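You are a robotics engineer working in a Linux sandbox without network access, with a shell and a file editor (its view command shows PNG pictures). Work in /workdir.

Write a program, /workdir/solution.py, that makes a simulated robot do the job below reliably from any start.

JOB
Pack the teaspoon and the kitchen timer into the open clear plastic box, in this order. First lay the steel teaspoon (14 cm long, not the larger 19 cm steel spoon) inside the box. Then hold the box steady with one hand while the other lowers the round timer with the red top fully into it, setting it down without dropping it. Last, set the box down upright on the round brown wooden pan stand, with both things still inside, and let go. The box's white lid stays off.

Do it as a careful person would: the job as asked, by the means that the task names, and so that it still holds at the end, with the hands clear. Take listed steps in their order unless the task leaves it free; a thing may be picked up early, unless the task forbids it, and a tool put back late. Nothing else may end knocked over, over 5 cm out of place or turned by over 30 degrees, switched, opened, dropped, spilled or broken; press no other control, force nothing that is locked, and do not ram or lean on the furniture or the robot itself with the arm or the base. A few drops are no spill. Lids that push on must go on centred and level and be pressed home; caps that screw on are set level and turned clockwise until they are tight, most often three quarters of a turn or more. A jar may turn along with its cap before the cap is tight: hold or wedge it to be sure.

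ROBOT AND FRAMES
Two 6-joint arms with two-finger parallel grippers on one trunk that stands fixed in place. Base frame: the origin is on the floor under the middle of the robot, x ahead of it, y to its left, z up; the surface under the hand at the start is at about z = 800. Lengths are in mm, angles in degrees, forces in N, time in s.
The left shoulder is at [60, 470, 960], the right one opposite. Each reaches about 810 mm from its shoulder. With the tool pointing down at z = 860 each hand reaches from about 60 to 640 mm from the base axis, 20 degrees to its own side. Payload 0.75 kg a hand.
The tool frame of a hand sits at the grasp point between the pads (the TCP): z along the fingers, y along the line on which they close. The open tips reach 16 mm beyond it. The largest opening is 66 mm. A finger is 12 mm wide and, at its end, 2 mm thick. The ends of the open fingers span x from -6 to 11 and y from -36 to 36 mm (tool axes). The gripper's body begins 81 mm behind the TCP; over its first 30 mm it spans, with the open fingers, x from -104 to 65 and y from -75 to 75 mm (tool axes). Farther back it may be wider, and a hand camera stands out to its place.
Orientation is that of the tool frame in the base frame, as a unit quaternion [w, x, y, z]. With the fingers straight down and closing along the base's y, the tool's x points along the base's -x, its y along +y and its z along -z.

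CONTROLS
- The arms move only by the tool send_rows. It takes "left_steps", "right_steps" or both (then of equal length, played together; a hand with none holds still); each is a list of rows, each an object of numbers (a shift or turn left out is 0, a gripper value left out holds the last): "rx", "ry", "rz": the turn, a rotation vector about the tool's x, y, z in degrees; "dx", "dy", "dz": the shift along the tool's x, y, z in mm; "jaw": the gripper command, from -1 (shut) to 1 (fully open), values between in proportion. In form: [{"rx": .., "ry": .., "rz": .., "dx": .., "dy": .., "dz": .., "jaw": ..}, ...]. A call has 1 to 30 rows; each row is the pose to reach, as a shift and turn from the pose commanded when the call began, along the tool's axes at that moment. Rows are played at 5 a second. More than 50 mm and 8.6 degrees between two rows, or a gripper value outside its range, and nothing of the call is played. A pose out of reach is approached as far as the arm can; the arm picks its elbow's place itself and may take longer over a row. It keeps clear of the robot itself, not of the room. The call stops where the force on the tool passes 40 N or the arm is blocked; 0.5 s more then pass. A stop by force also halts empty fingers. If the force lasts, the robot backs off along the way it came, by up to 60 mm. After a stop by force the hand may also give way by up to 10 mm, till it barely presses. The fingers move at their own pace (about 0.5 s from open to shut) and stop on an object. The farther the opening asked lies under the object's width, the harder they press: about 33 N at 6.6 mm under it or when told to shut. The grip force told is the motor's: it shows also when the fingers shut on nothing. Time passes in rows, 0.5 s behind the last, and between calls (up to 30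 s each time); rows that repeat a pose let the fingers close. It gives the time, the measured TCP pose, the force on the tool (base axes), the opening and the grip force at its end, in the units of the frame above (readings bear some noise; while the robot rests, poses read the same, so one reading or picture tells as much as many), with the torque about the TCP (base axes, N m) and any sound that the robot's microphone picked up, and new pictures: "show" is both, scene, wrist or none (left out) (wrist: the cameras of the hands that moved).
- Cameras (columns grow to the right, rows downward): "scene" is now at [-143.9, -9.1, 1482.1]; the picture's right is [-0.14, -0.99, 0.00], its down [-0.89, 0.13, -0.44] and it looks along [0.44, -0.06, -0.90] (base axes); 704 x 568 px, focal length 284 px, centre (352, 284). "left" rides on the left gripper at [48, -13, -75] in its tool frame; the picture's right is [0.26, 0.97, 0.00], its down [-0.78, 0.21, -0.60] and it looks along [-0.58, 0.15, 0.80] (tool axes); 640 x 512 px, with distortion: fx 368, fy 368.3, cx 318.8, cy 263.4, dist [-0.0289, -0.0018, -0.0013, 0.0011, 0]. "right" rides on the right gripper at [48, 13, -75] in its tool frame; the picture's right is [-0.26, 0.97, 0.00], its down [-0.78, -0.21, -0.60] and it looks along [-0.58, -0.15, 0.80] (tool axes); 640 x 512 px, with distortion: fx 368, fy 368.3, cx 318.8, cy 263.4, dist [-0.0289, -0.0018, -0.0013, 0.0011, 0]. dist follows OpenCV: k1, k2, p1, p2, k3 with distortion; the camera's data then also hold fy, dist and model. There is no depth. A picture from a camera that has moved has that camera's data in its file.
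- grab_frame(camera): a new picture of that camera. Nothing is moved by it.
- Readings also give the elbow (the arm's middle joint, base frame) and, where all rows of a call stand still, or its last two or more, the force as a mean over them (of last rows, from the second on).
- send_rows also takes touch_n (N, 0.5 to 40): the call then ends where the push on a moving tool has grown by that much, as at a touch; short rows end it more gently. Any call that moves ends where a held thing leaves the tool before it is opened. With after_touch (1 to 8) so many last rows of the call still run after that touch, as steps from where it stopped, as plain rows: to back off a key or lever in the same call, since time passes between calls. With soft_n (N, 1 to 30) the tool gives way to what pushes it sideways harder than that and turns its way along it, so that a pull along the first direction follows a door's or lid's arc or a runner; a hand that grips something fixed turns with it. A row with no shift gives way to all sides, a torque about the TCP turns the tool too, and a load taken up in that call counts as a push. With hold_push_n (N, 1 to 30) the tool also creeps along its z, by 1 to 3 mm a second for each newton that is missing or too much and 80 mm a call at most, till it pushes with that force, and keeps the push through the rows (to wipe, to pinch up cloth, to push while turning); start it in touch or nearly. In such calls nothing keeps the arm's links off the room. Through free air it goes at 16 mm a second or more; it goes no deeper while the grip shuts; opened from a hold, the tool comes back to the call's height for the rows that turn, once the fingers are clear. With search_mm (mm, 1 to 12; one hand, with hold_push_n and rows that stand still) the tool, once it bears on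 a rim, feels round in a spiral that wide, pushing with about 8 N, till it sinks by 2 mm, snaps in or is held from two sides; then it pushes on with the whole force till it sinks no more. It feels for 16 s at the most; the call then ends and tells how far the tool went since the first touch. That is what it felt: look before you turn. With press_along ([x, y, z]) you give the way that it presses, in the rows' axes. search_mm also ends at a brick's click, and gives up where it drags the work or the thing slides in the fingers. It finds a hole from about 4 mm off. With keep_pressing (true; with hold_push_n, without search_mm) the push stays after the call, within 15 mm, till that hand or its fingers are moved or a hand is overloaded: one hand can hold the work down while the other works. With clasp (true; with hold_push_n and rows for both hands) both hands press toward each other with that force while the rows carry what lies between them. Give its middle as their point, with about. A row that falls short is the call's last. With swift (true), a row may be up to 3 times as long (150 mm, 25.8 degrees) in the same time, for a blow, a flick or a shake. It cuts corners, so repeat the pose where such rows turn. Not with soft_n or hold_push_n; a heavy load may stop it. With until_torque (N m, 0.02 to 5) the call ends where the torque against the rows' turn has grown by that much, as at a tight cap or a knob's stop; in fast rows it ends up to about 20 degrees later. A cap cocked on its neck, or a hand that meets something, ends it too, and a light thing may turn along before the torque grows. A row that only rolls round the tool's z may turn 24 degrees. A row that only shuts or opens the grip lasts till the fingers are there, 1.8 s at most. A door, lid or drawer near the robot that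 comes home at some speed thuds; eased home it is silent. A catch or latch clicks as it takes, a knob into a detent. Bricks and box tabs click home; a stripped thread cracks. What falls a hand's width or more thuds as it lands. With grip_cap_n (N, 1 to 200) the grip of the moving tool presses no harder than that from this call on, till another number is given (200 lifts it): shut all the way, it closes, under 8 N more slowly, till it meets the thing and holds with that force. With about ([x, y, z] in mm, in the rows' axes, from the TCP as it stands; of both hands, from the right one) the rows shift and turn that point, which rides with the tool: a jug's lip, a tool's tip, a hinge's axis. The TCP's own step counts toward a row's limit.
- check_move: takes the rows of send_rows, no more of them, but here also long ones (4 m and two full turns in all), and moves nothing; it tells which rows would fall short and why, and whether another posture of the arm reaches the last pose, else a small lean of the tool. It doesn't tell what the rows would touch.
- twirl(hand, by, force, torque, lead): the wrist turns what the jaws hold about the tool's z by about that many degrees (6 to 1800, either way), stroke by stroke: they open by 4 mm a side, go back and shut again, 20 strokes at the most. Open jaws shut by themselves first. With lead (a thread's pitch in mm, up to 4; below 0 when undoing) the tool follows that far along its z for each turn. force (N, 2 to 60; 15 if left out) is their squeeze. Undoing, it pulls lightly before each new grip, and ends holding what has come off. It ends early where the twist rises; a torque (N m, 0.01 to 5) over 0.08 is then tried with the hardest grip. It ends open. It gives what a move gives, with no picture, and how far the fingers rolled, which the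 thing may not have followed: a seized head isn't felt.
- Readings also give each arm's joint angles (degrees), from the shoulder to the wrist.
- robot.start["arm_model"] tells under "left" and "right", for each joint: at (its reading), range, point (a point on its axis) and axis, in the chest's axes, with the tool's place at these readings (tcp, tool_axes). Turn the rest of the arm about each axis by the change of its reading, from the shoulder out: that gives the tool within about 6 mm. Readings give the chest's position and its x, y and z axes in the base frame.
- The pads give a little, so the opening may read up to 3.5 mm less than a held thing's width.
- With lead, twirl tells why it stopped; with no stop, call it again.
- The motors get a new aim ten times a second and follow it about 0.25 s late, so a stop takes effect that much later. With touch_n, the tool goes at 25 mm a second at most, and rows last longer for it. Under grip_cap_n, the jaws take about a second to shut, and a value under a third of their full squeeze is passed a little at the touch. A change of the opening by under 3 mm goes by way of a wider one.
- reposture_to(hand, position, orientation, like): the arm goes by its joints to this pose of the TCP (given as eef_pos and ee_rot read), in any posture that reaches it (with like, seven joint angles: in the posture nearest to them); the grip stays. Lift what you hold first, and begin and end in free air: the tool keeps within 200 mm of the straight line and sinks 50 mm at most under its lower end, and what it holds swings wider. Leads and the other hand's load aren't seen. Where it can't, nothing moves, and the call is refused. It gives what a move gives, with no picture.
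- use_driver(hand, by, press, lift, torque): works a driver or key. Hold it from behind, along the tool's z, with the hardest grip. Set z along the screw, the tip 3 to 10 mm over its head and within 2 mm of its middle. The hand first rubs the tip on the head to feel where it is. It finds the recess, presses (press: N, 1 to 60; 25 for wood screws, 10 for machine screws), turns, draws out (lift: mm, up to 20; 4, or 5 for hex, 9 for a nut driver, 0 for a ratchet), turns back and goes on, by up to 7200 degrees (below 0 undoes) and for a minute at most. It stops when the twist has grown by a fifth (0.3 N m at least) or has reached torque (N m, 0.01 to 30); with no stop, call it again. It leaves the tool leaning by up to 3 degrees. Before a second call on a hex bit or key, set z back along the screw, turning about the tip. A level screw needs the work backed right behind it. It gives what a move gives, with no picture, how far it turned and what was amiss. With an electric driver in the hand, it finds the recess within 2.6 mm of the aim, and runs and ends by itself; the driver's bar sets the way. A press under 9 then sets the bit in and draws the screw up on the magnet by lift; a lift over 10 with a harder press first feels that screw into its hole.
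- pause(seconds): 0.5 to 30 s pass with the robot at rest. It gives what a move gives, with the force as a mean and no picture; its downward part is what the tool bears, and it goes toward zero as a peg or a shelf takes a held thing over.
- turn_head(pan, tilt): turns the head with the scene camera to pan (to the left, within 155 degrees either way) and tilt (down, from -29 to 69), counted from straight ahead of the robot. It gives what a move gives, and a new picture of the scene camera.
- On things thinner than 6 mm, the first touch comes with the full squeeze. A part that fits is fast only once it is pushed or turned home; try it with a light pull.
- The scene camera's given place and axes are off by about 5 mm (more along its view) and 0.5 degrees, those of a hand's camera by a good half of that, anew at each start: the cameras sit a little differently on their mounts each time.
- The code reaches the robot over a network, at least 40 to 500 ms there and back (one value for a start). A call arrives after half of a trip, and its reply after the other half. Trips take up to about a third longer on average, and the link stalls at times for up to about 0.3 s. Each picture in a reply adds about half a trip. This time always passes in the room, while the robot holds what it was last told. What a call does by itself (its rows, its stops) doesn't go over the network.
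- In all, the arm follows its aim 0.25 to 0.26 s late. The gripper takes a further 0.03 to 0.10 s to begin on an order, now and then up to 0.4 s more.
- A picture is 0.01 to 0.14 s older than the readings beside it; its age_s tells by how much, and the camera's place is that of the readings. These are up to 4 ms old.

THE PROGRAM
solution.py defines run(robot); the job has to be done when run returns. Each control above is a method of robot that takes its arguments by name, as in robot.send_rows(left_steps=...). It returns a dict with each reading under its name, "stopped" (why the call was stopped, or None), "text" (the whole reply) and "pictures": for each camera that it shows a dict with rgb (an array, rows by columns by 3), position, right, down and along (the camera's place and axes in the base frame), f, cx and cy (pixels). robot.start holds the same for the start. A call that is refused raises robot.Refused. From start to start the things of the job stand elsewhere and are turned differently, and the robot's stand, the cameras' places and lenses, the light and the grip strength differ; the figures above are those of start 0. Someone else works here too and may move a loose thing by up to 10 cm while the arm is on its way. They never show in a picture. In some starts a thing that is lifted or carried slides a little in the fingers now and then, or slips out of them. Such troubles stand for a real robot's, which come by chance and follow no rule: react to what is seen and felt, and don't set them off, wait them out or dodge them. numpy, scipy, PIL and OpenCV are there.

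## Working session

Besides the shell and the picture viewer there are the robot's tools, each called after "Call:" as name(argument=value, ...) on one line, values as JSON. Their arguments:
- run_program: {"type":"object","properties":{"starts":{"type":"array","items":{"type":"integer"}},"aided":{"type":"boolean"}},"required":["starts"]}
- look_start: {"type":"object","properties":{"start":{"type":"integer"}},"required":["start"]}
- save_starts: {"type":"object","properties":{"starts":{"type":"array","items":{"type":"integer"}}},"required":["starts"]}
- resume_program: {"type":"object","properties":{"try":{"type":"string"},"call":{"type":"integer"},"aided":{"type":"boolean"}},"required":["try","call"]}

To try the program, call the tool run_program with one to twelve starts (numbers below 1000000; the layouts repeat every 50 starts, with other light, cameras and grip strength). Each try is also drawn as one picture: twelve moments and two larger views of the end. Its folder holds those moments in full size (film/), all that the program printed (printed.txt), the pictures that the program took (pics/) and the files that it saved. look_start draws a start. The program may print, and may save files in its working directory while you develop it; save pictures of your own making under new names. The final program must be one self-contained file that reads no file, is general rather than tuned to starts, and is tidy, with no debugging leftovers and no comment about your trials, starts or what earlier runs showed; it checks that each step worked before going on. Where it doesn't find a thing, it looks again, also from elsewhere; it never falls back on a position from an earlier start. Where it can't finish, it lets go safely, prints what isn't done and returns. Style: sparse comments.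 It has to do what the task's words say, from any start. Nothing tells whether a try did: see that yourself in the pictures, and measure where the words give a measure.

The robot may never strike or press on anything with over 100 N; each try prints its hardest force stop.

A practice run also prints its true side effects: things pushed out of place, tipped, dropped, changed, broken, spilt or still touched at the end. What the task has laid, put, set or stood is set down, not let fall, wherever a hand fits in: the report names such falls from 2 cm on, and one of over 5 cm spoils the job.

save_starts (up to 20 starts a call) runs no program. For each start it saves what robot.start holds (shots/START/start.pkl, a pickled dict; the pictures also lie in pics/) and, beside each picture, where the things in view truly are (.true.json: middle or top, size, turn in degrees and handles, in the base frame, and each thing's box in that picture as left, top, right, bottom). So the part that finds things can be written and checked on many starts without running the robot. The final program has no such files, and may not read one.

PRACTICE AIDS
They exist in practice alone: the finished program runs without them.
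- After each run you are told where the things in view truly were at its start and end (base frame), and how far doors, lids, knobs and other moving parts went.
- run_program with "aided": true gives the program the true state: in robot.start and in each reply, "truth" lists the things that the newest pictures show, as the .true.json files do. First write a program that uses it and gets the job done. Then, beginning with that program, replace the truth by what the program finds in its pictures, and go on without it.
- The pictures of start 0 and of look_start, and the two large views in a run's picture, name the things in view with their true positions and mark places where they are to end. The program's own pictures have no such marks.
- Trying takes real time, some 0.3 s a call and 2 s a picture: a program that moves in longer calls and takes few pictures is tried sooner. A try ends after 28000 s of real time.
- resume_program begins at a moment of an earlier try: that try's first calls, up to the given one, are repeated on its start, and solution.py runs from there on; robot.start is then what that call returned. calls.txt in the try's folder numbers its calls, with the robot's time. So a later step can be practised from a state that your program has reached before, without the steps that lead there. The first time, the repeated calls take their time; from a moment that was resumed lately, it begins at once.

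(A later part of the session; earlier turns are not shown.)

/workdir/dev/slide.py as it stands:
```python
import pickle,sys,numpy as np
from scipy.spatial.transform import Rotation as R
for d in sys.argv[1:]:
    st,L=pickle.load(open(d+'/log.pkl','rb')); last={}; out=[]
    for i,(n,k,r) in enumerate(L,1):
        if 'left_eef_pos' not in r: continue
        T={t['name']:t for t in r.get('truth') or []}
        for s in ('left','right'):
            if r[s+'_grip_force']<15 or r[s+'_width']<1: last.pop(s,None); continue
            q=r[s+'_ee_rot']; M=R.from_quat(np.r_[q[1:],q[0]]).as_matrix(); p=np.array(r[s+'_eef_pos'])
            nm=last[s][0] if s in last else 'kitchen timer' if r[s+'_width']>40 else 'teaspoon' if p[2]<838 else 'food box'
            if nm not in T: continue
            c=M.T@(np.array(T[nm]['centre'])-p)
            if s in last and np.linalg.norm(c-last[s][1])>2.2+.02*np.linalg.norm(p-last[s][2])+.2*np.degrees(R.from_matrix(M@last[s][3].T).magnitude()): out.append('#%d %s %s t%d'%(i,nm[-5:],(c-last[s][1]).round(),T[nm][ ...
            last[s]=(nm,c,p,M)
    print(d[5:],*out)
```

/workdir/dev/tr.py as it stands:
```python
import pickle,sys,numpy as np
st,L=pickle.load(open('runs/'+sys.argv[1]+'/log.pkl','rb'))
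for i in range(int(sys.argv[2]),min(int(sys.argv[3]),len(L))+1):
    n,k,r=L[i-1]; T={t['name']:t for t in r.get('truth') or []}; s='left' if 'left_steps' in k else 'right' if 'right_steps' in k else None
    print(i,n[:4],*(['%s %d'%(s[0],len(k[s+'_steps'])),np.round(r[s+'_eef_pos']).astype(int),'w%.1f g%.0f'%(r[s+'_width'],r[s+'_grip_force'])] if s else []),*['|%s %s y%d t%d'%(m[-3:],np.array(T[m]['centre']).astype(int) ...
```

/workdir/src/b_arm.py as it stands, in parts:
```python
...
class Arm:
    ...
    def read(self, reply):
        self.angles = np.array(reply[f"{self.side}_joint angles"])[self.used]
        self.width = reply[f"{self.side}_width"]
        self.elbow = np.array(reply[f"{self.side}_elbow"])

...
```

Call:
run_program(starts=[37,38,39,83,82,76,1058,2073], aided=true)

```text
start 37: the program ran to its end; ended at 291 s after 144 calls; force stops 0; side effects: none; picture: runs/019_start37/film.png
truly, at the start (base frame, mm): teaspoon middle [444.0, 50.0, 807.0], turned -11.0 degrees; food box middle [394.0, -66.0, 830.0], turned -26.0 degrees; kitchen timer middle [494.0, -256.0, 817.0], turned 123.0 degrees; wooden pan stand middle [349.0, 249.0, 807.0], turned -122.0 degrees; dial middle [494.0, -256.0, 848.0], turned to 0.0 degrees (shut 0.0, open 355.0); banana slice middle [596.0, -32.0, 818.0], turned -41.0 degrees; banana slice middle [596.0, -31.0, 809.0], turned -35.0 degrees; banana slice middle [592.0, 13.0, 818.0], turned -84.0 degrees; banana slice middle [593.0, 11.0, 809.0], turned -76.0 degrees; banana slice middle [602.0, 47.0, 818.0], turned 30.0 degrees; banana slice middle [602.0, 47.0, 809.0], turned 21.0 degrees; black grape middle [587.0, 220.0, 812.0], turned -111.0 degrees; green grape middle [599.0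, 198.0, 812.0], turned 82.0 degrees; green grape middle [582.0, 243.0, 812.0], turned -24.0 degrees
truly, at the end (base frame, mm): teaspoon middle [347.0, 253.0, 824.0], turned 75.0 degrees; food box middle [346.0, 252.0, 843.0], turned -94.0 degrees; kitchen timer middle [347.0, 228.0, 841.0], turned 122.0 degrees; wooden pan stand middle [349.0, 249.0, 806.0], turned -123.0 degrees; dial middle [351.0, 222.0, 871.0], turned to -0.0 degrees (shut 0.0, open 355.0); lid middle [400.0, 499.0, 813.0], turned -90.0 degrees; green grape middle [582.0, 243.0, 812.0], turned -24.0 degrees; black grape middle [587.0, 220.0, 812.0], turned -111.0 degrees; orange segment middle [604.0, 262.0, 811.0], turned 95.0 degrees; left burner knob middle [579.0, -547.0, 856.0], turned to 0.0 degrees (shut 0.0, open 140.0); green grape middle [599.0, 198.0, 812.0], turned 82.0 degrees; green grape middle [640.0, 309.0, 812.0], turned -23.0 degrees; apple wedge middle [634.0, 276.0, 813.0], turned -82.0 degrees; orange segment middle [615.0, 213.0, 812.0], turned 141.0 degrees; black grape middle [616.0, 182.0, 812.0], turned 69.0 degrees; green grape middle [639.0, 228.0, 812.0], turned -51.0 degrees
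truly, parts that move: dial turns from 0 (shut) to 355 (open) degrees: 0 at the start, 0 to 0.1 on the way, -0 at the end; kitchen scale tare button slides from 0 (shut) to 2 (open) mm: -0 at the start, -0 to -0 on the way, -0 at the end; left burner knob turns from 0 (shut) to 140 (open) degrees: 0 at the start, 0 to 0 on the way, 0 at the end; top drawer slides from 0 (shut) to 665 (open) mm: 0 at the start, 0 to 0 on the way, 0 at the end
The box stands on the pan stand with the teaspoon and the timer in it.

start 38: the program ran to its end; ended at 210 s after 136 calls; force stops 0; side effects: none; picture: runs/019_start38/film.png
truly, at the start (base frame, mm): teaspoon middle [295.0, 50.0, 807.0], turned -32.0 degrees; food box middle [330.0, -75.0, 830.0], turned -173.0 degrees; kitchen timer middle [341.0, -211.0, 817.0], turned 101.0 degrees; wooden pan stand middle [333.0, 226.0, 807.0], turned 30.0 degrees; dial middle [341.0, -211.0, 848.0], turned to 0.0 degrees (shut 0.0, open 355.0); banana slice middle [542.0, 13.0, 818.0], turned -84.0 degrees; banana slice middle [552.0, 47.0, 818.0], turned 30.0 degrees; banana slice middle [543.0, 11.0, 809.0], turned -76.0 degrees; banana slice middle [552.0, 47.0, 809.0], turned 21.0 degrees; banana slice middle [546.0, -32.0, 818.0], turned -41.0 degrees; banana slice middle [546.0, -31.0, 809.0], turned -35.0 degrees; black grape middle [537.0, 220.0, 812.0], turned -111.0 degrees; green grape middle [549.0, 198.0, 812.0], turned 82.0 degrees; banana slice middle [577.0, -7.0, 816.0], turned -34.0 degrees; green grape middle [532.0, 243.0, 812.0], turned -24.0 degrees; banana slice middle [573.0, -5.0, 808.0], turned -27.0 degrees
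truly, at the end (base frame, mm): teaspoon middle [326.0, 224.0, 824.0], turned 75.0 degrees; food box middle [329.0, 223.0, 843.0], turned -96.0 degrees; kitchen timer middle [329.0, 199.0, 840.0], turned 93.0 degrees; wooden pan stand middle [333.0, 226.0, 806.0], turned 30.0 degrees; dial middle [333.0, 192.0, 870.0], turned to 0.9 degrees (shut 0.0, open 355.0); lid middle [350.0, 499.0, 813.0], turned -90.0 degrees; green grape middle [532.0, 243.0, 812.0], turned -24.0 degrees; black grape middle [537.0, 220.0, 812.0], turned -111.0 degrees; orange segment middle [554.0, 262.0, 811.0], turned 95.0 degrees; left burner knob middle [529.0, -547.0, 856.0], turned to 0.0 degrees (shut 0.0, open 140.0); green grape middle [590.0, 309.0, 812.0], turned -23.0 degrees; green grape middle [549.0, 198.0, 812.0], turned 82.0 degrees; apple wedge middle [584.0, 276.0, 813.0], turned -82.0 degrees; orange segment middle [565.0, 213.0, 812.0], turned 141.0 degrees; green grape middle [589.0, 228.0, 812.0], turned -51.0 degrees; black grape middle [566.0, 182.0, 812.0], turned 69.0 degrees
truly, parts that move: dial turns from 0 (shut) to 355 (open) degrees: 0 at the start, 0 to 1.2 on the way, 0.9 at the end; left burner knob turns from 0 (shut) to 140 (open) degrees: 0 at the start, 0 to 0 on the way, 0 at the end; top drawer slides from 0 (shut) to 665 (open) mm: 0 at the start, 0 to 0 on the way, 0 at the end
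Trying again: the box is not where it was.
The box stands on the pan stand with the teaspoon and the timer in it.

start 39: the program ran to its end; ended at 237 s after 124 calls; force stops 0; side effects: none; picture: runs/019_start39/film.png
truly, at the start (base frame, mm): teaspoon middle [321.0, 145.0, 807.0], turned 69.0 degrees; food box middle [316.0, -62.0, 830.0], turned -9.0 degrees; kitchen timer middle [412.0, -178.0, 817.0], turned 102.0 degrees; wooden pan stand middle [322.0, 318.0, 807.0], turned 89.0 degrees; dial middle [412.0, -178.0, 848.0], turned to 0.0 degrees (shut 0.0, open 355.0); banana slice middle [552.0, 97.0, 818.0], turned 30.0 degrees; banana slice middle [542.0, 63.0, 818.0], turned -84.0 degrees; black grape middle [537.0, 270.0, 812.0], turned -111.0 degrees; banana slice middle [552.0, 97.0, 809.0], turned 21.0 degrees; green grape middle [549.0, 248.0, 812.0], turned 82.0 degrees; banana slice middle [543.0, 61.0, 809.0], turned -76.0 degrees; green grape middle [532.0, 293.0, 812.0], turned -24.0 degrees; black grape middle [566.0, 232.0, 812.0], turned 69.0 degrees; banana slice middle [546.0, 18.0, 818.0], turned -41.0 degrees; round cake mould middle [595.0, -185.0, 829.0], turned -90.0 degrees; orange segment middle [565.0, 263.0, 812.0], turned 141.0 degrees
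truly, at the end (base frame, mm): teaspoon middle [316.0, 318.0, 824.0], turned 75.0 degrees; food box middle [318.0, 316.0, 843.0], turned -94.0 degrees; kitchen timer middle [318.0, 293.0, 841.0], turned 95.0 degrees; wooden pan stand middle [322.0, 318.0, 806.0], turned 89.0 degrees; dial middle [322.0, 287.0, 870.0], turned to 0.2 degrees (shut 0.0, open 355.0); lid middle [350.0, 549.0, 813.0], turned -90.0 degrees; green grape middle [532.0, 293.0, 812.0], turned -24.0 degrees; left burner knob middle [529.0, -497.0, 856.0], turned to 0.0 degrees (shut 0.0, open 140.0); black grape middle [537.0, 270.0, 812.0], turned -111.0 degrees; orange segment middle [554.0, 312.0, 811.0], turned 95.0 degrees; green grape middle [549.0, 248.0, 812.0], turned 82.0 degrees; orange segment middle [565.0, 263.0, 812.0], turned 141.0 degrees; apple wedge middle [584.0, 326.0, 813.0], turned -82.0 degrees; green grape middle [590.0, 359.0, 812.0], turned -23.0 degrees; black grape middle [566.0, 232.0, 812.0], turned 69.0 degrees; green grape middle [589.0, 278.0, 812.0], turned -51.0 degrees
truly, parts that move: dial turns from 0 (shut) to 355 (open) degrees: 0 at the start, 0 to 0.3 on the way, 0.2 at the end; left burner knob turns from 0 (shut) to 140 (open) degrees: 0 at the start, 0 to 0 on the way, 0 at the end; top drawer slides from 0 (shut) to 665 (open) mm: 0 at the start, 0 to 0 on the way, 0 at the end
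The box stands on the pan stand with the teaspoon and the timer in it.

start 83: the program ran to its end; ended at 171 s after 103 calls; force stops 0; side effects: none; picture: runs/019_start83/film.png
truly, at the start (base frame, mm): teaspoon middle [256.0, 105.0, 807.0], turned -72.0 degrees; food box middle [368.0, 45.0, 830.0], turned -101.0 degrees; kitchen timer middle [310.0, -98.0, 817.0], turned 176.0 degrees; wooden pan stand middle [339.0, 347.0, 807.0], turned 91.0 degrees; dial middle [310.0, -98.0, 848.0], turned to 0.0 degrees (shut 0.0, open 355.0); banana slice middle [546.0, 18.0, 818.0], turned -41.0 degrees; banana slice middle [542.0, 63.0, 818.0], turned -84.0 degrees; banana slice middle [546.0, 19.0, 809.0], turned -35.0 degrees; banana slice middle [543.0, 61.0, 809.0], turned -76.0 degrees; green grape middle [532.0, 293.0, 812.0], turned -24.0 degrees; black grape middle [537.0, 270.0, 812.0], turned -111.0 degrees; green grape middle [549.0, 248.0, 812.0], turned 82.0 degrees; banana slice middle [552.0, 97.0, 818.0], turned 30.0 degrees; banana slice middle [577.0, 43.0, 816.0], turned -34.0 degrees; banana slice middle [552.0, 97.0, 809.0], turned 21.0 degrees; orange segment middle [554.0, 312.0, 811.0], turned 95.0 degrees
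truly, at the end (base frame, mm): teaspoon middle [333.0, 354.0, 824.0], turned 66.0 degrees; food box middle [337.0, 352.0, 843.0], turned -105.0 degrees; kitchen timer middle [331.0, 329.0, 841.0], turned 167.0 degrees; wooden pan stand middle [339.0, 347.0, 806.0], turned 91.0 degrees; dial middle [334.0, 322.0, 870.0], turned to 0.0 degrees (shut 0.0, open 355.0); lid middle [350.0, 549.0, 813.0], turned -90.0 degrees; green grape middle [532.0, 293.0, 812.0], turned -24.0 degrees; left burner knob middle [529.0, -497.0, 856.0], turned to 0.0 degrees (shut 0.0, open 140.0); black grape middle [537.0, 270.0, 812.0], turned -111.0 degrees; orange segment middle [554.0, 312.0, 811.0], turned 95.0 degrees; orange segment middle [565.0, 263.0, 812.0], turned 141.0 degrees; apple wedge middle [584.0, 326.0, 813.0], turned -82.0 degrees; steel plate of wedges and grapes middle [605.0, 290.0, 809.0], turned -90.0 degrees; orange segment middle [606.0, 236.0, 811.0], turned 41.0 degrees; apple wedge middle [629.0, 323.0, 812.0], turned -74.0 degrees; round cake mould middle [595.0, -185.0, 829.0], turned -90.0 degrees
truly, parts that move: dial turns from 0 (shut) to 355 (open) degrees: 0 at the start, 0 to 0.1 on the way, 0 at the end; left burner knob turns from 0 (shut) to 140 (open) degrees: 0 at the start, 0 to 0 on the way, 0 at the end; top drawer slides from 0 (shut) to 665 (open) mm: 0 at the start, 0 to 0 on the way, 0 at the end
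The box stands on the pan stand with the teaspoon and the timer in it.

start 82: the program ran to its end; ended at 199 s after 121 calls; force stops 0; side effects: none; picture: runs/019_start82/film.png
truly, at the start (base frame, mm): teaspoon middle [337.0, -14.0, 807.0], turned -117.0 degrees; food box middle [454.0, -145.0, 830.0], turned -179.0 degrees; kitchen timer middle [323.0, -331.0, 817.0], turned 142.0 degrees; wooden pan stand middle [395.0, 214.0, 807.0], turned -7.0 degrees; dial middle [323.0, -331.0, 848.0], turned to 0.0 degrees (shut 0.0, open 355.0); banana slice middle [596.0, -82.0, 818.0], turned -41.0 degrees; banana slice middle [596.0, -81.0, 809.0], turned -35.0 degrees; round cake mould middle [645.0, -285.0, 829.0], turned -90.0 degrees; banana slice middle [592.0, -37.0, 818.0], turned -84.0 degrees; spoilt banana slice middle [634.0, -110.0, 809.0], turned 96.0 degrees; banana slice middle [593.0, -39.0, 809.0], turned -76.0 degrees; black grape middle [587.0, 170.0, 812.0], turned -111.0 degrees; green grape middle [582.0, 193.0, 812.0], turned -24.0 degrees; banana slice middle [602.0, -3.0, 818.0], turned 30.0 degrees; green grape middle [599.0, 148.0, 812.0], turned 82.0 degrees; banana slice middle [627.0, -57.0, 816.0], turned -34.0 degrees
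truly, at the end (base frame, mm): teaspoon middle [391.0, 213.0, 824.0], turned 72.0 degrees; food box middle [393.0, 212.0, 843.0], turned -99.0 degrees; kitchen timer middle [392.0, 186.0, 840.0], turned 144.0 degrees; wooden pan stand middle [395.0, 214.0, 806.0], turned -7.0 degrees; dial middle [395.0, 179.0, 870.0], turned to 0.0 degrees (shut 0.0, open 355.0); lid middle [400.0, 449.0, 813.0], turned -90.0 degrees; orange segment middle [604.0, 212.0, 811.0], turned 95.0 degrees; round cake mould middle [645.0, -285.0, 829.0], turned -90.0 degrees; left burner knob middle [579.0, -597.0, 856.0], turned to 0.0 degrees (shut 0.0, open 140.0); apple wedge middle [634.0, 226.0, 813.0], turned -82.0 degrees; orange segment middle [615.0, 163.0, 812.0], turned 141.0 degrees; kitchen scale middle [670.0, 470.0, 809.0], turned -90.0 degrees; steel plate of wedges and grapes middle [655.0, 190.0, 809.0], turned -90.0 degrees; apple wedge middle [679.0, 223.0, 812.0], turned -74.0 degrees; banana slice middle [596.0, -82.0, 818.0], turned -41.0 degrees; orange segment middle [656.0, 136.0, 811.0], turned 41.0 degrees
truly, parts that move: dial turns from 0 (shut) to 355 (open) degrees: 0 at the start, 0 to 0 on the way, 0 at the end; kitchen scale tare button slides from 0 (shut) to 2 (open) mm: -0 at the start, -0 to -0 on the way, -0 at the end; left burner knob turns from 0 (shut) to 140 (open) degrees: 0 at the start, 0 to 0 on the way, 0 at the end; top drawer slides from 0 (shut) to 665 (open) mm: 0 at the start, 0 to 0 on the way, 0 at the end
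The box stands on the pan stand with the teaspoon and the timer in it.

start 76: the program ran to its end; ended at 186 s after 122 calls; force stops 0; side effects: none; picture: runs/019_start76/film.png
truly, at the start (base frame, mm): teaspoon middle [245.0, 82.0, 807.0], turned -100.0 degrees; food box middle [359.0, -62.0, 830.0], turned -172.0 degrees; kitchen timer middle [364.0, -240.0, 817.0], turned 109.0 degrees; wooden pan stand middle [316.0, 278.0, 807.0], turned 9.0 degrees; dial middle [364.0, -240.0, 848.0], turned to 0.0 degrees (shut 0.0, open 355.0); banana slice middle [542.0, 63.0, 818.0], turned -84.0 degrees; banana slice middle [552.0, 97.0, 818.0], turned 30.0 degrees; banana slice middle [543.0, 61.0, 809.0], turned -76.0 degrees; round cake mould middle [595.0, -185.0, 829.0], turned -90.0 degrees; banana slice middle [546.0, 18.0, 818.0], turned -41.0 degrees; banana slice middle [552.0, 97.0, 809.0], turned 21.0 degrees; banana slice middle [546.0, 19.0, 809.0], turned -35.0 degrees; banana slice middle [577.0, 43.0, 816.0], turned -34.0 degrees; banana slice middle [573.0, 45.0, 808.0], turned -27.0 degrees; green grape middle [549.0, 248.0, 812.0], turned 82.0 degrees; black grape middle [537.0, 270.0, 812.0], turned -111.0 degrees
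truly, at the end (base frame, mm): teaspoon middle [317.0, 277.0, 824.0], turned 78.0 degrees; food box middle [315.0, 276.0, 843.0], turned -93.0 degrees; kitchen timer middle [317.0, 251.0, 841.0], turned 113.0 degrees; wooden pan stand middle [316.0, 278.0, 806.0], turned 9.0 degrees; dial middle [320.0, 245.0, 871.0], turned to -0.0 degrees (shut 0.0, open 355.0); lid middle [350.0, 549.0, 813.0], turned -90.0 degrees; green grape middle [532.0, 293.0, 812.0], turned -24.0 degrees; left burner knob middle [529.0, -497.0, 856.0], turned to 0.0 degrees (shut 0.0, open 140.0); black grape middle [537.0, 270.0, 812.0], turned -111.0 degrees; orange segment middle [554.0, 312.0, 811.0], turned 95.0 degrees; green grape middle [549.0, 248.0, 812.0], turned 82.0 degrees; orange segment middle [565.0, 263.0, 812.0], turned 141.0 degrees; apple wedge middle [584.0, 326.0, 813.0], turned -82.0 degrees; green grape middle [590.0, 359.0, 812.0], turned -23.0 degrees; black grape middle [566.0, 232.0, 812.0], turned 69.0 degrees; green grape middle [589.0, 278.0, 812.0], turned -51.0 degrees
truly, parts that move: dial turns from 0 (shut) to 355 (open) degrees: 0 at the start, 0 to 0 on the way, -0 at the end; left burner knob turns from 0 (shut) to 140 (open) degrees: 0 at the start, 0 to 0 on the way, 0 at the end; kitchen scale tare button slides from 0 (shut) to 2 (open) mm: -0 at the start, -0 to -0 on the way, -0 at the end; top drawer slides from 0 (shut) to 665 (open) mm: 0 at the start, 0 to 0 on the way, 0 at the end
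The box stands on the pan stand with the teaspoon and the timer in it.

start 1058: the program ran to its end; ended at 203 s after 126 calls; force stops 0; side effects: none; picture: runs/019_start1058/film.png
truly, at the start (base frame, mm): teaspoon middle [420.0, 90.0, 807.0], turned 0.0 degrees; food box middle [391.0, -39.0, 830.0], turned -120.0 degrees; kitchen timer middle [314.0, -268.0, 817.0], turned -149.0 degrees; wooden pan stand middle [384.0, 238.0, 807.0], turned 157.0 degrees; dial middle [314.0, -268.0, 848.0], turned to 0.0 degrees (shut 0.0, open 355.0); black grape middle [587.0, 220.0, 812.0], turned -111.0 degrees; green grape middle [582.0, 243.0, 812.0], turned -24.0 degrees; green grape middle [599.0, 198.0, 812.0], turned 82.0 degrees; banana slice middle [602.0, 47.0, 818.0], turned 30.0 degrees; black grape middle [616.0, 182.0, 812.0], turned 69.0 degrees; banana slice middle [592.0, 13.0, 818.0], turned -84.0 degrees; banana slice middle [602.0, 46.0, 809.0], turned 21.0 degrees; orange segment middle [615.0, 213.0, 812.0], turned 141.0 degrees; banana slice middle [596.0, -32.0, 818.0], turned -41.0 degrees; orange segment middle [604.0, 261.0, 811.0], turned 95.0 degrees; banana slice middle [596.0, -31.0, 809.0], turned -35.0 degrees
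truly, at the end (base frame, mm): teaspoon middle [379.0, 235.0, 824.0], turned 78.0 degrees; food box middle [381.0, 234.0, 843.0], turned -92.0 degrees; kitchen timer middle [383.0, 210.0, 841.0], turned -145.0 degrees; wooden pan stand middle [384.0, 238.0, 806.0], turned 157.0 degrees; dial middle [386.0, 203.0, 870.0], turned to -0.0 degrees (shut 0.0, open 355.0); lid middle [400.0, 499.0, 813.0], turned -90.0 degrees; green grape middle [582.0, 243.0, 812.0], turned -24.0 degrees; black grape middle [587.0, 220.0, 812.0], turned -111.0 degrees; orange segment middle [604.0, 261.0, 811.0], turned 95.0 degrees; left burner knob middle [579.0, -547.0, 856.0], turned to 0.0 degrees (shut 0.0, open 140.0); green grape middle [599.0, 198.0, 812.0], turned 82.0 degrees; green grape middle [640.0, 309.0, 812.0], turned -23.0 degrees; apple wedge middle [635.0, 275.0, 813.0], turned -82.0 degrees; orange segment middle [615.0, 213.0, 812.0], turned 141.0 degrees; round cake mould middle [645.0, -235.0, 829.0], turned -90.0 degrees; black grape middle [616.0, 182.0, 812.0], turned 69.0 degrees
truly, parts that move: dial turns from 0 (shut) to 355 (open) degrees: 0 at the start, 0 to 0.1 on the way, -0 at the end; kitchen scale tare button slides from 0 (shut) to 2 (open) mm: -0 at the start, -0 to -0 on the way, -0 at the end; left burner knob turns from 0 (shut) to 140 (open) degrees: 0 at the start, 0 to 0 on the way, 0 at the end; top drawer slides from 0 (shut) to 665 (open) mm: 0 at the start, 0 to 0 on the way, 0 at the end
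The box stands on the pan stand with the teaspoon and the timer in it.

start 2073: the program ran to its end; ended at 224 s after 138 calls; force stops 0; side effects: none; picture: runs/019_start2073/film.png
truly, at the start (base frame, mm): teaspoon middle [375.0, -7.0, 807.0], turned -10.0 degrees; food box middle [442.0, -126.0, 830.0], turned 25.0 degrees; kitchen timer middle [400.0, -318.0, 817.0], turned 55.0 degrees; wooden pan stand middle [380.0, 261.0, 807.0], turned -180.0 degrees; dial middle [400.0, -318.0, 848.0], turned to 0.0 degrees (shut 0.0, open 355.0); black grape middle [587.0, 170.0, 812.0], turned -111.0 degrees; green grape middle [582.0, 193.0, 812.0], turned -24.0 degrees; green grape middle [599.0, 148.0, 812.0], turned 82.0 degrees; banana slice middle [596.0, -82.0, 818.0], turned -41.0 degrees; black grape middle [616.0, 132.0, 812.0], turned 69.0 degrees; orange segment middle [615.0, 163.0, 812.0], turned 141.0 degrees; orange segment middle [604.0, 212.0, 811.0], turned 95.0 degrees; banana slice middle [602.0, -3.0, 818.0], turned 30.0 degrees; banana slice middle [592.0, -37.0, 818.0], turned -84.0 degrees; round cake mould middle [645.0, -285.0, 829.0], turned -90.0 degrees; spoilt banana slice middle [634.0, -110.0, 809.0], turned 96.0 degrees
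truly, at the end (base frame, mm): teaspoon middle [364.0, 257.0, 824.0], turned 81.0 degrees; food box middle [373.0, 256.0, 843.0], turned 85.0 degrees; kitchen timer middle [372.0, 224.0, 839.0], turned 67.0 degrees; wooden pan stand middle [380.0, 261.0, 806.0], turned -180.0 degrees; dial middle [375.0, 219.0, 869.0], turned to 0.1 degrees (shut 0.0, open 355.0); lid middle [400.0, 449.0, 813.0], turned -90.0 degrees; orange segment middle [604.0, 212.0, 811.0], turned 95.0 degrees; round cake mould middle [645.0, -285.0, 829.0], turned -90.0 degrees; apple wedge middle [634.0, 226.0, 813.0], turned -82.0 degrees; left burner knob middle [579.0, -597.0, 856.0], turned to 0.0 degrees (shut 0.0, open 140.0); orange segment middle [615.0, 163.0, 812.0], turned 141.0 degrees; kitchen scale middle [670.0, 470.0, 809.0], turned -90.0 degrees; steel plate of wedges and grapes middle [655.0, 190.0, 809.0], turned -90.0 degrees; apple wedge middle [679.0, 223.0, 812.0], turned -74.0 degrees; banana slice middle [596.0, -82.0, 818.0], turned -41.0 degrees; spoilt banana slice middle [634.0, -110.0, 809.0], turned 96.0 degrees
truly, parts that move: dial turns from 0 (shut) to 355 (open) degrees: 0 at the start, 0 to 0.1 on the way, 0.1 at the end; left burner knob turns from 0 (shut) to 140 (open) degrees: 0 at the start, 0 to 0 on the way, 0 at the end; top drawer slides from 0 (shut) to 665 (open) mm: 0 at the start, 0 to 0 on the way, 0 at the end
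Trying again: the box is not where it was.
The box stands on the pan stand with the teaspoon and the timer in it.
```

```bash
cd /workdir; python3 dev/sp.py runs/019_* | cut -c1-120; python3 dev/slide.py runs/019_* | awk 'NF>1' | cut -c1-200; for s in 38 2073; do grep -B3 -A1 SETBACK runs/019_start$s/log.txt | cut -c1-160; done
```

```text
019_start1058 l #50 n5 w0 16 hand dy -0.7 spoon dy 1.0 yaw 0 tilt 0>4>4 w 4.8 4.8 g32
019_start2073 r #26 n6 w0 16 hand dy 3.9 spoon dy 1.9 yaw -1 tilt 0>17>17 w 4.8 4.8 g30
019_start37 l #23 n3 w0 16 hand dy -0.4 spoon dy 0.0 yaw 1 tilt 0>3>3 w 4.8 4.8 g32
019_start37 l #72 n3 w0 16 hand dy 1.4 spoon dy 2.0 yaw 1 tilt 5>10>10 w 4.4 4.4 g33
019_start38 r #26 n5 w0 16 hand dy 2.7 spoon dy 0.8 yaw 0 tilt 0>16>15 w 4.8 4.8 g25
019_start39 l #49 n6 w0 16 hand dy 3.1 spoon dy 1.3 yaw 1 tilt 0>5>5 w 4.8 4.8 g28
019_start76 r #21 n3 w0 16 hand dy -2.4 spoon dy -3.1 yaw -2 tilt 0>12>12 w 4.7 4.7 g27
019_start82 r #22 n3 w0 16 hand dy 1.0 spoon dy 1.3 yaw 0 tilt 0>6>5 w 5.1 5.1 g27
019_start83 l #27 n6 w0 16 hand dy -0.8 spoon dy -1.0 yaw -9 tilt 0>19>19 w 4.9 4.9 g21
019_start1058 #27 d box [1. 1. 6.] t0
019_start2073 #126 d box [-2. -4.  2.] t5 #127 d box [ 8.  7. -6.] t9
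019_start39 #113 d box [ 0. -3.  3.] t2
019_start76 #111 d box [ 7. -3.  4.] t2
  #30 r move to [ 373. -163.  930.] err [-1.5 -0.9  1. ] 
  v009 #31 box m0.77 s0.00 f0.00 d [ 54.3 -37.4   0.    0.   -0.    0.5] cam [-1.5 -0.5 -0.5 -0.3  0.3 -0.2]
  v010 #31 box m0.64 s0.00 f0.00 d [ 62.8 -20.4   0.9  33.7 -12.   -5.4] cam [-4.1 -4.4 -0.9 -1.3  1.5 -1.7]
SETBACK the box is not where it was
TRUTH #31  | d box [399, -120, 830] y-172 t0 | spoon [361, -163, 936] y-3 t15 | timer [341, -211, 817] y101 t0 0.0
  #30 r move to [385. -76. 930.] err [ 0.1 -0.3  0.3] 
  v005 #31 box m0.47 s0.28 f0.02 d [-37.1   5.6   0.   -0.   -0.    0.9] cam [ 0.4  2.  -0.4  0.7 -0.1  0.4]
  v006 #31 box m0.72 s0.07 f0.00 d [-38.4   2.1   6.7  -7.3  -0.   -0.3] cam [-0.1  1.  -0.1  0.2 -0.1  0.2]
SETBACK the box is not where it was
TRUTH #31  | d box [399, -213, 830] y25 t0 | spoon [386, -76, 934] y15 t17 | timer [400, -318, 817] y55 t0 0.0
```

View /workdir/runs/019_start2073/film.png

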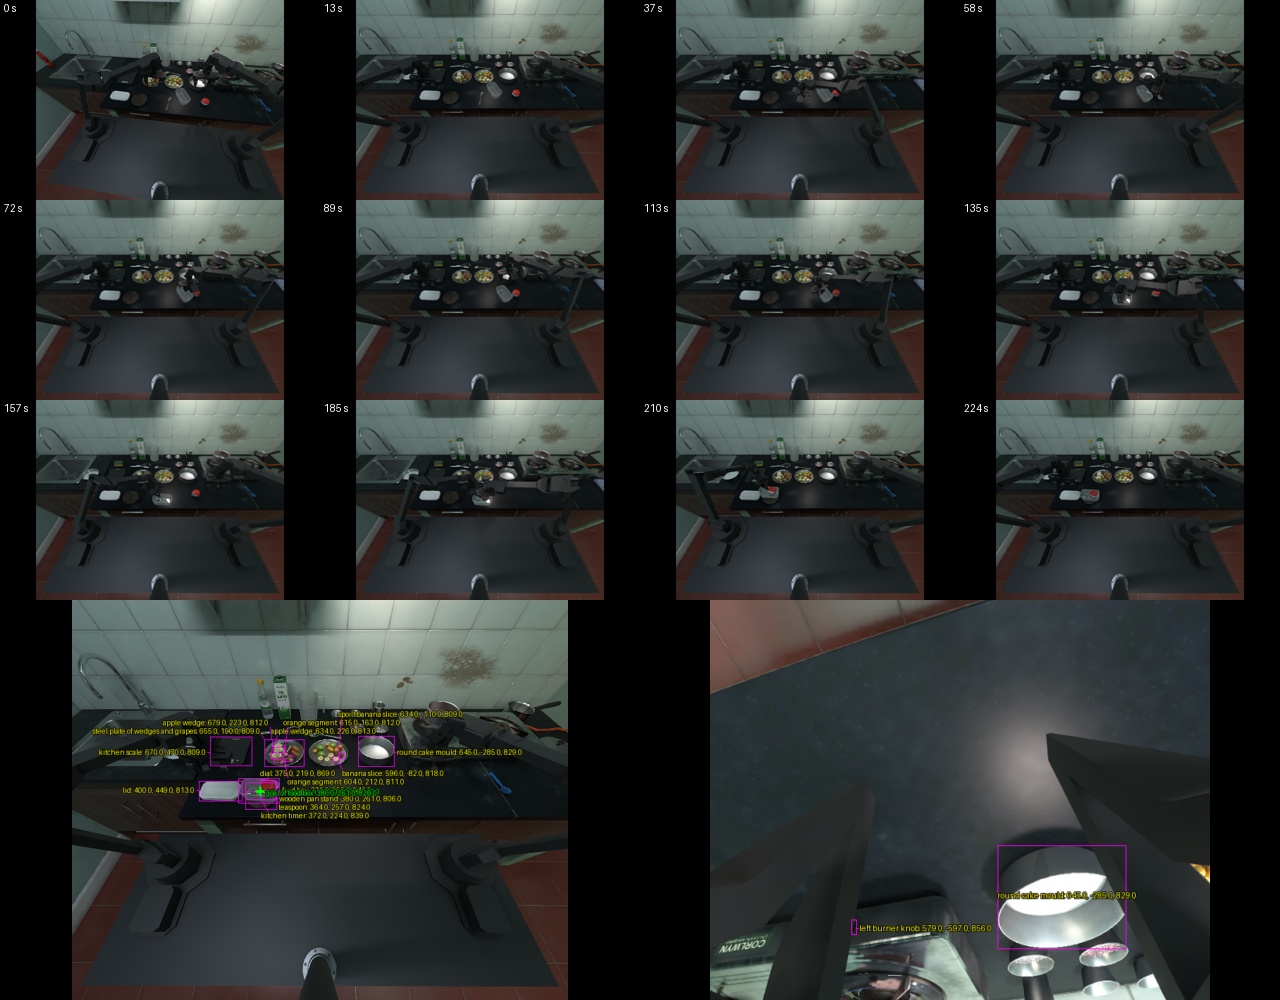

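```bash
cd /workdir; cat > dev/carry.py <<'E'
import pickle,sys,re,numpy as np
for d in sys.argv[1:]:
    st,L=pickle.load(open(d+'/log.pkl','rb')); txt=open(d+'/log.txt').read()
    m=re.findall(r'== deliver #(\d+)',txt)
    if not m: continue
    o=[]
    for n,k,r in L[int(m[0])-1:]:
        T={t['name']:t for t in r.get('truth') or []}
        if n=='send_rows' and 'food box' in T and r['left_grip_force']>15:
            b=T['food box']; t=T.get('kitchen timer',b); o.append('%d/%d/t%d'%(b['centre'][2]-830,t['centre'][2]-b['centre'][2],b['tilt'])); g=r['left_grip_force']
    print(d[5:],'g%d'%g,*o)
E
python3 dev/carry.py runs/017_* runs/019_* | cut -c1-150
```

```text
017_start26 g20 0/-2/t0 31/-3/t1 38/-3/t1 38/-2/t1 13/-2/t0
017_start27 g20
017_start28 g20
017_start29 g31 0/-2/t0 35/-3/t3 39/-1/t4 21/-2/t3 21/-2/t3
017_start30 g26 0/-2/t0 34/-3/t1 36/-3/t0 16/-2/t1 16/-3/t1
017_start31 g26
017_start32 g22 0/-2/t0 37/-3/t2 36/-3/t2 17/-3/t1 16/-3/t2
017_start33 g27 0/-2/t0 33/-2/t2 38/-2/t2 19/-2/t1 19/-3/t1
017_start34 g27
017_start36 g22 2/-2/t3 40/-2/t7 41/-2/t5 16/-2/t5 16/-2/t5 16/-2/t5
019_start1058 g30 0/-2/t0 32/-3/t2 38/-2/t2 18/-2/t1 18/-2/t1
019_start2073 g30 1/-2/t0 37/-2/t5 43/-2/t9 49/-3/t9 23/-3/t9
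019_start37 g30 0/-2/t0 32/-3/t2 37/-2/t2 16/-3/t1 14/-2/t1
019_start38 g30
019_start39 g21 0/-1/t0 32/-3/t2 38/-2/t2 38/-2/t2 16/-2/t2 13/-2/t0
019_start76 g26 0/-2/t0 31/-2/t2 37/-2/t2 39/-2/t1 14/-2/t1
019_start82 g26
019_start83 g26
```

```bash
cd /workdir; for r in 017_start33 017_start29 019_start2073 019_start83; do awk '/== deliver/{f=1} /== check/{f=0} f' runs/$r/log.txt | cut -c1-150; done; python3 dev/tr.py 019_start83 88 100 | cut -c1-150
```

```text
== deliver #144
  v040 #145 pan stand m1.00 s1.00 f1.00 d [ 0.   0.  -0.   0.  -0.  -0.2]
  #146 l move to [398.  47. 881.] err [-1.1  2.9 -9.9] 
  #147 l move to [386. 361. 876.] err [ 0.4 -2.1 -0.9] 
  v041 #148 box m0.95 s0.81 f0.70 d [ 1.2 -3.9 -1.2 -2.2  1.4 -2.1]
  v042 #148 pan stand m1.00 s0.21 f0.21 d [-0.3 -0.5 -0.  -0.  -0.   1.3]
  #149 l move to [386. 361. 852.] err [-0.2  0.2  4.2] P
  #150 l move to [386. 361. 852.] err [-0.4  0.2  3.7] P
TRUTH #150    before | d box [336, 341, 849] y-97 t1 | spoon [335, 342, 829] y71 t7 | timer [336, 318, 846] y150 t15 0.8
TRUTH #154 l jaw 24 w 24.3 | d box [336, 342, 843] y-97 t0 | spoon [336, 344, 824] y71 t7 | timer [336, 319, 841] y150 t14 0.8
  #155 l move to [385. 362. 895.] err [ 1.  -1.5  3.2] 
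== deliver #122
  v029 #123 pan stand m1.00 s0.90 f0.90 d [-0.5 -0.3  0.1  0.  -0.1 -0.6]
  #124 l move to [372. -15. 880.] err [-1.6  1.  -9. ] 
  #125 l move to [372. 200. 875.] err [-0.1 -0.9 -1. ] 
  v030 #126 box m0.96 s0.88 f0.85 d [-4.4  1.6 -1.3 -0.2  1.2 -0.9]
  v031 #126 pan stand m1.00 s0.19 f0.19 d [-0.9 -0.3  0.   0.   0.  -0.6]
  #127 l move to [372. 200. 851.] err [-0.6  0.5  4.3] P
  #128 l move to [372. 200. 851.] err [ 0.3 -0.3  4.2] P
TRUTH #128    before | d box [331, 187, 851] y86 t3 | spoon [329, 188, 832] y77 t8 | timer [333, 164, 849] y41 t14 0.3
TRUTH #132 l jaw 24 w 24.4 | d box [332, 186, 843] y87 t0 | spoon [332, 187, 824] y76 t6 | timer [334, 162, 841] y40 t14 -0.0
  #133 l move to [375. 199. 895.] err [-0.6 -1.5  4.3] 
== deliver #124
  v029 #125 pan stand m1.00 s0.98 f0.98 d [ 0.   0.  -0.   0.  -0.  -0.9]
  #126 l move to [372. -14. 880.] err [-1.3  1.6 -6. ] 
  #127 l move to [412. 256. 875.] err [-1.3 -2.6 -2.5] 
  v030 #128 box m0.88 s0.85 f0.68 d [-8.1 -3.6 -0.6  0.3  9.3 -1.7]
  v031 #128 pan stand m1.00 s0.13 f0.13 d [-0.3 -0.3  0.   0.   0.   1.9]
  #129 l move to [420. 260. 875.] err [0.9 0.6 3.1] 
  v032 #130 box m0.89 s0.79 f0.71 d [ 0.5 -0.5 -0.7  0.3  9.5 -1.5]
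  v033 #130 pan stand m1.00 s0.26 f0.26 d [-0.2 -0.  -0.  -0.  -0.  -0.7]
  #131 l move to [420. 260. 851.] err [-1.2 -0.3 -0.1] P
TRUTH #131    before | d box [374, 255, 853] y85 t9 | spoon [372, 256, 834] y76 t15 | timer [376, 233, 850] y60 t19 -0.0
TRUTH #135 l jaw 24 w 23.6 | d box [373, 256, 843] y85 t0 | spoon [364, 257, 824] y81 t7 | timer [372, 224, 839] y67 t12 0.1
  #136 l move to [418. 258. 895.] err [1.1 0.3 1.3] 
== deliver #91
  v020 #92 pan stand m0.83 s1.00 f0.74 d [-0.2 -0.2  0.2  0.1 -0.1  0.7]
  #93 l move to [415.  61. 880.] err [ 0.2  0.7 -8.9] 
  #94 l move to [385. 363. 875.] err [ 1.2 -3.   0.1] 
  v021 #95 box m0.97 s0.82 f0.79 d [ 3.4  5.4 -0.2  0.9 -1.7 -0.4]
  v022 #95 pan stand m1.00 s0.46 f0.46 d [-2.7 -1.   0.   0.   0.   4.3]
  #96 l move to [385. 363. 851.] err [-0.7  1.3  2.7] P
TRUTH #96    before | d box [337, 350, 846] y-105 t2 | spoon [335, 353, 826] y63 t4 | timer [333, 329, 843] y167 t14 -0.0
TRUTH #100 l jaw 24 w 24.3 | d box [337, 352, 843] y-105 t0 | spoon [333, 354, 824] y66 t8 | timer [331, 329, 841] y167 t14 0.0
  #101 l move to [384. 365. 895.] err [ 0.5 -0.8  2.5] 
88 send r 3 [360  20 856] w65.9 g0 |box [364  47 830] y-104 t0 |oon [362  49 811] y64 t3 |mer [358  27 829] y164 t11 
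89 send r 6 [360  22 909] w65.9 g0 |box [364  47 830] y-104 t0 |oon [362  49 811] y64 t5 |mer [361  26 828] y168 t15 
90 send r 6 [343 -45 928] w65.9 g0 |box [364  47 830] y-104 t0 |oon [362  49 811] y64 t5 |mer [361  26 828] y168 t15 
91 send r 11 [ 312 -348 1009] w65.9 g0 |box [364  47 830] y-104 t0 |oon [362  49 811] y64 t5 |mer [361  25 828] y168 t15 
92 grab |box [364  47 830] y-104 t0 |oon [362  49 811] y64 t5 |mer [361  25 828] y168 t15 
93 send l 8 [414  71 886] w5.4 g5 |box [365  48 863] y-105 t1 |oon [363  51 844] y63 t5 |mer [361  27 860] y166 t15 
94 send l 20 [388 366 889] w5.4 g5 |box [338 346 868] y-106 t1 |oon [337 348 848] y63 t5 |mer [335 325 865] y166 t14 
95 grab |box [338 346 868] y-106 t1 |oon [337 348 848] y63 t5 |mer [334 325 865] y166 t14 
96 send l 8 [385 370 868] w5.4 g5 |box [337 350 846] y-105 t2 |oon [335 353 826] y63 t4 |mer [333 329 843] y167 t14 
97 send l 1 [386 371 868] w4.6 g6 |box [337 351 845] y-105 t1 |oon [333 354 826] y66 t10 |mer [331 329 843] y167 t15 
98 send l 1 [385 370 868] w7.3 g0 |box [337 352 843] y-105 t0 |oon [333 354 824] y66 t8 |mer [331 329 841] y167 t14 
99 send l 1 [385 370 868] w10.5 g0 |box [337 352 843] y-105 t0 |oon [333 354 824] y66 t8 |mer [331 329 841] y167 t14 
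100 send l 3 [385 370 868] w24.3 g0 |box [337 352 843] y-105 t0 |oon [333 354 824] y66 t8 |mer [331 329 841] y167 t14 
```

```bash
cd /workdir; for r in 019_start83 019_start82 019_start38 017_start27 017_start31 019_start76; do c=$(grep "== lower_timer" runs/$r/log.txt | tail -1 | sed 's/.*#//'); python3 - $r $c <<'E'
import pickle,sys
st,L=pickle.load(open('runs/'+sys.argv[1]+'/log.pkl','rb')); c=int(sys.argv[2])
print(sys.argv[1],*['%s%s/%.1f/%d'%('L' if 'left_steps' in k else 'R',('%.0f'%(33+33*k['left_steps'][0]['jaw']) if 'left_steps' in k and 'jaw' in k['left_steps'][0] else ''),r['left_width'],r['left_grip_force']) for n,k,r in L[c-6:c+24] if n=='send_rows'])
E
done | cut -c1-330
```

```text
019_start83 L19/18.9/0 L15/15.1/0 L11/11.1/0 L8/7.8/0 L4/4.9/3 L0/4.9/4 R/4.9/4 R/4.9/3 R/4.9/3 R/4.9/4 R/4.9/3 R/4.9/3 R/4.9/3 R/4.9/4 R/4.9/3 R/4.9/3 R/4.9/3 R/4.9/4 R/4.9/3 R/4.9/3 R/4.9/3 R/4.9/4 R/4.9/3 R/4.9/3 R/4.9/3
019_start82 L19/19.1/0 L15/14.8/0 L11/10.9/0 L8/7.8/0 L4/4.7/3 L0/4.7/3 R/4.7/4 R/4.7/4 R/4.7/3 R/4.7/3 R/4.7/4 R/4.7/4 R/4.7/3 R/4.7/4 R/4.7/3 R/4.7/4 R/4.7/4 R/4.7/4 R/4.7/4 R/4.7/4 R/4.7/4 R/4.7/4 R/4.7/4 R/4.7/4 R/4.7/3
019_start38 L19/19.0/0 L15/15.0/0 L11/11.0/0 L8/7.9/0 L4/5.2/3 L0/5.0/3 R/5.0/3 R/5.0/3 R/5.0/3 R/5.0/3 R/5.0/3 R/5.0/3 R/5.0/3 R/5.0/3 R/5.0/3 R/5.0/3 R/5.0/3 R/5.0/3 R/5.0/3 R/5.0/2 R/5.0/3 R/5.0/2 R/5.0/3 R/5.0/2 R/5.0/2
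017_start27 L19/18.9/0 L15/15.0/0 L11/11.1/0 L8/8.1/0 L4/5.7/4 L0/5.7/5 R/5.7/4 R/5.7/4 R/5.7/4 R/5.7/4 R/5.7/4 R/5.7/4 R/5.7/4 R/5.7/4 R/5.7/4 R/5.7/5 R/5.7/5 R/5.7/4 R/5.7/5 R/5.7/4 R/5.7/5 R/5.7/4 R/5.7/4 R/5.7/4 R/5.7/4
017_start31 L19/18.6/0 L15/14.7/0 L11/10.8/0 L8/7.4/0 L4/4.8/4 L0/4.8/4 R/4.8/3 R/4.8/4 R/4.8/4 R/4.8/5 R/4.8/4 R/4.8/4 R/4.8/4 R/4.8/4 R/4.8/4 R/4.8/4 R/4.8/4 R/4.8/4 R/4.8/4 R/4.8/4 R/4.6/4 R/4.8/4 R/4.8/4 R/4.8/4 R/4.6/4
019_start76 L19/18.6/0 L15/14.6/0 L11/10.6/0 L8/8.5/0 L4/4.4/27 L0/4.4/26 R/4.4/26 R/4.4/26 R/4.4/27 R/4.4/27 R/4.4/27 R/4.4/27 R/4.4/26 R/4.4/27 R/4.4/26 R/4.4/27 R/4.4/26 R/4.4/27 R/4.4/26 R/4.4/26 R/4.4/27 R/4.4/27 R/4.4/27 R/4.4/27 R/4.4/26
```

```bash
cd /workdir; for r in 019_start83 019_start38 019_start2073 019_start39 019_start76 019_start82; do c=$(grep "== deliver" runs/$r/log.txt | tail -1 | sed 's/.*#//'); echo $r; grep " P$" runs/$r/log.txt | tr -d '\n' | sed 's/ move to \[[^]]*\]//g'; echo; python3 dev/tr.py $r $((c-5)) $((c-2)) | sed 's/|box[^|]*//' | cut -c1-150; done
```

```text
019_start83
  #21 l err [-0.9  1.6  0.7] P  #39 l err [0.5 0.2 0.7] P  #77 r err [ 1.4  1.7 -0.1] P  #86 r err [1.6 0.8 5.2] P  #96 l err [-0.7  1.3  2.7] P
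86 send r 7 [359  20 856] w61.3 g22 |oon [362  49 811] y65 t8 |mer [359  24 833] y162 t1 
87 send r 1 [360  20 856] w61.8 g7 |oon [362  49 811] y65 t9 |mer [360  24 833] y162 t1 
88 send r 3 [360  20 856] w65.9 g0 |oon [362  49 811] y64 t3 |mer [358  27 829] y164 t11 
89 send r 6 [360  22 909] w65.9 g0 |oon [362  49 811] y64 t5 |mer [361  26 828] y168 t15 
019_start38
  #21 r err [0.9 1.8 2.1] P  #22 r err [1.3 1.1 0.6] P  #45 r err [ 2.  -1.1  1.4] P  #70 r err [-1.7 -0.   1.3] P  #106 r err [2.  2.2 1.6] P  #117 r err [ 2.6 -0.1  5. ] P  #129 l err [0.2 0.5 2.5] P
117 send r 6 [324 -50 858] w61.2 g26 |oon [317 -15 811] y76 t9 |mer [319 -41 832] y94 t1 
118 send r 1 [324 -51 856] w61.7 g6 |oon [317 -15 811] y76 t10 |mer [319 -41 832] y94 t3 
119 send r 3 [324 -51 856] w65.8 g0 |oon [316 -15 811] y75 t3 |mer [319 -39 828] y95 t11 
120 send r 6 [323 -50 910] w66.0 g0 |oon [316 -15 811] y75 t5 |mer [320 -40 828] y94 t14 
019_start2073
  #20 r err [1.4 2.5 1.1] P  #48 r err [0.7 0.3 0.3] P  #75 r err [-0.2 -0.2  0.3] P  #107 r err [-0.6 -0.4 -1. ] P  #119 r err [1.5 2.9 5.2] P  #131 l err [-1.2 -0.3 -0.1] P
119 send r 6 [328 -42 858] w61.2 g32 |oon [335 -20 811] y75 t18 |mer [334 -41 833] y51 t1 
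120 send r 1 [328 -42 858] w61.5 g8 |oon [335 -20 811] y75 t18 |mer [334 -41 833] y51 t2 
121 send r 3 [328 -42 857] w66.0 g0 |oon [335 -18 811] y76 t3 |mer [333 -40 829] y55 t11 
122 send r 6 [328 -39 913] w66.0 g0 |oon [335 -19 811] y76 t6 |mer [337 -41 829] y61 t13 
019_start39
  #26 r err [-0.5 -0.6  0.6] P  #43 l err [-1.9  1.  -1.4] P  #59 l err [ 0.1 -0.4  2.3] P  #95 r err [-0.4 -0.5 -0.3] P  #106 r err [2.9 2.5 5.3] P  #117 l err [-0.8  0.5  1.9] P
106 send r 6 [339 -56 857] w61.4 g28 |oon [340 -26 811] y74 t9 |mer [340 -48 833] y95 t1 
107 send r 1 [339 -56 857] w61.6 g10 |oon [340 -26 811] y74 t5 |mer [340 -49 833] y95 t1 
108 send r 3 [338 -57 857] w66.0 g0 |oon [339 -26 811] y74 t3 |mer [339 -47 829] y94 t11 
109 send r 6 [338 -55 910] w66.0 g0 |oon [340 -26 811] y74 t6 |mer [341 -47 829] y94 t14 
019_start76
  #18 r err [ 0.1 -0.4  0.7] P  #32 r err [-0.2  0.3  0.6] P  #58 l err [-0.7  0.   2.7] P  #91 r err [-0.5 -1.1 -0.1] P  #103 r err [2.7 2.5 6.5] P  #115 l err [ 0.8 -0.3  1.5] P
103 send r 6 [321 -37 858] w61.2 g28 |oon [325 -14 811] y77 t8 |mer [324 -36 833] y105 t1 
104 send r 1 [321 -37 857] w61.4 g9 |oon [325 -14 811] y77 t7 |mer [324 -36 832] y105 t3 
105 send r 3 [321 -37 855] w66.0 g0 |oon [324 -13 811] y78 t0 |mer [322 -36 829] y109 t11 
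106 send r 6 [322 -35 912] w66.0 g0 |oon [325 -14 811] y78 t5 |mer [324 -39 828] y113 t13 
019_start82
  #19 r err [-0.5  1.2 -0.8] P  #35 r err [ 0.1 -0.7  0.5] P  #60 r err [-0.9  1.2  8. ] P  #61 r err [0.7 1.7 7.5] P  #93 r err [-0.6  0.1  0.4] P  #104 r err [ 0.9 -0.7  5.5] P  #114 l err [-0.3  0.1  1.6] P
104 send r 6 [337 -31 860] w61.2 g27 |oon [344 -12 811] y73 t18 |mer [340 -38 833] y134 t0 
105 send r 1 [337 -32 860] w61.6 g10 |oon [344 -12 811] y73 t18 |mer [340 -38 832] y134 t1 
106 send r 3 [336 -31 858] w65.9 g0 |oon [343 -12 811] y72 t0 |mer [338 -36 829] y141 t10 
107 send r 6 [336 -30 911] w65.9 g0 |oon [344 -12 811] y72 t5 |mer [342 -38 828] y143 t14 
```

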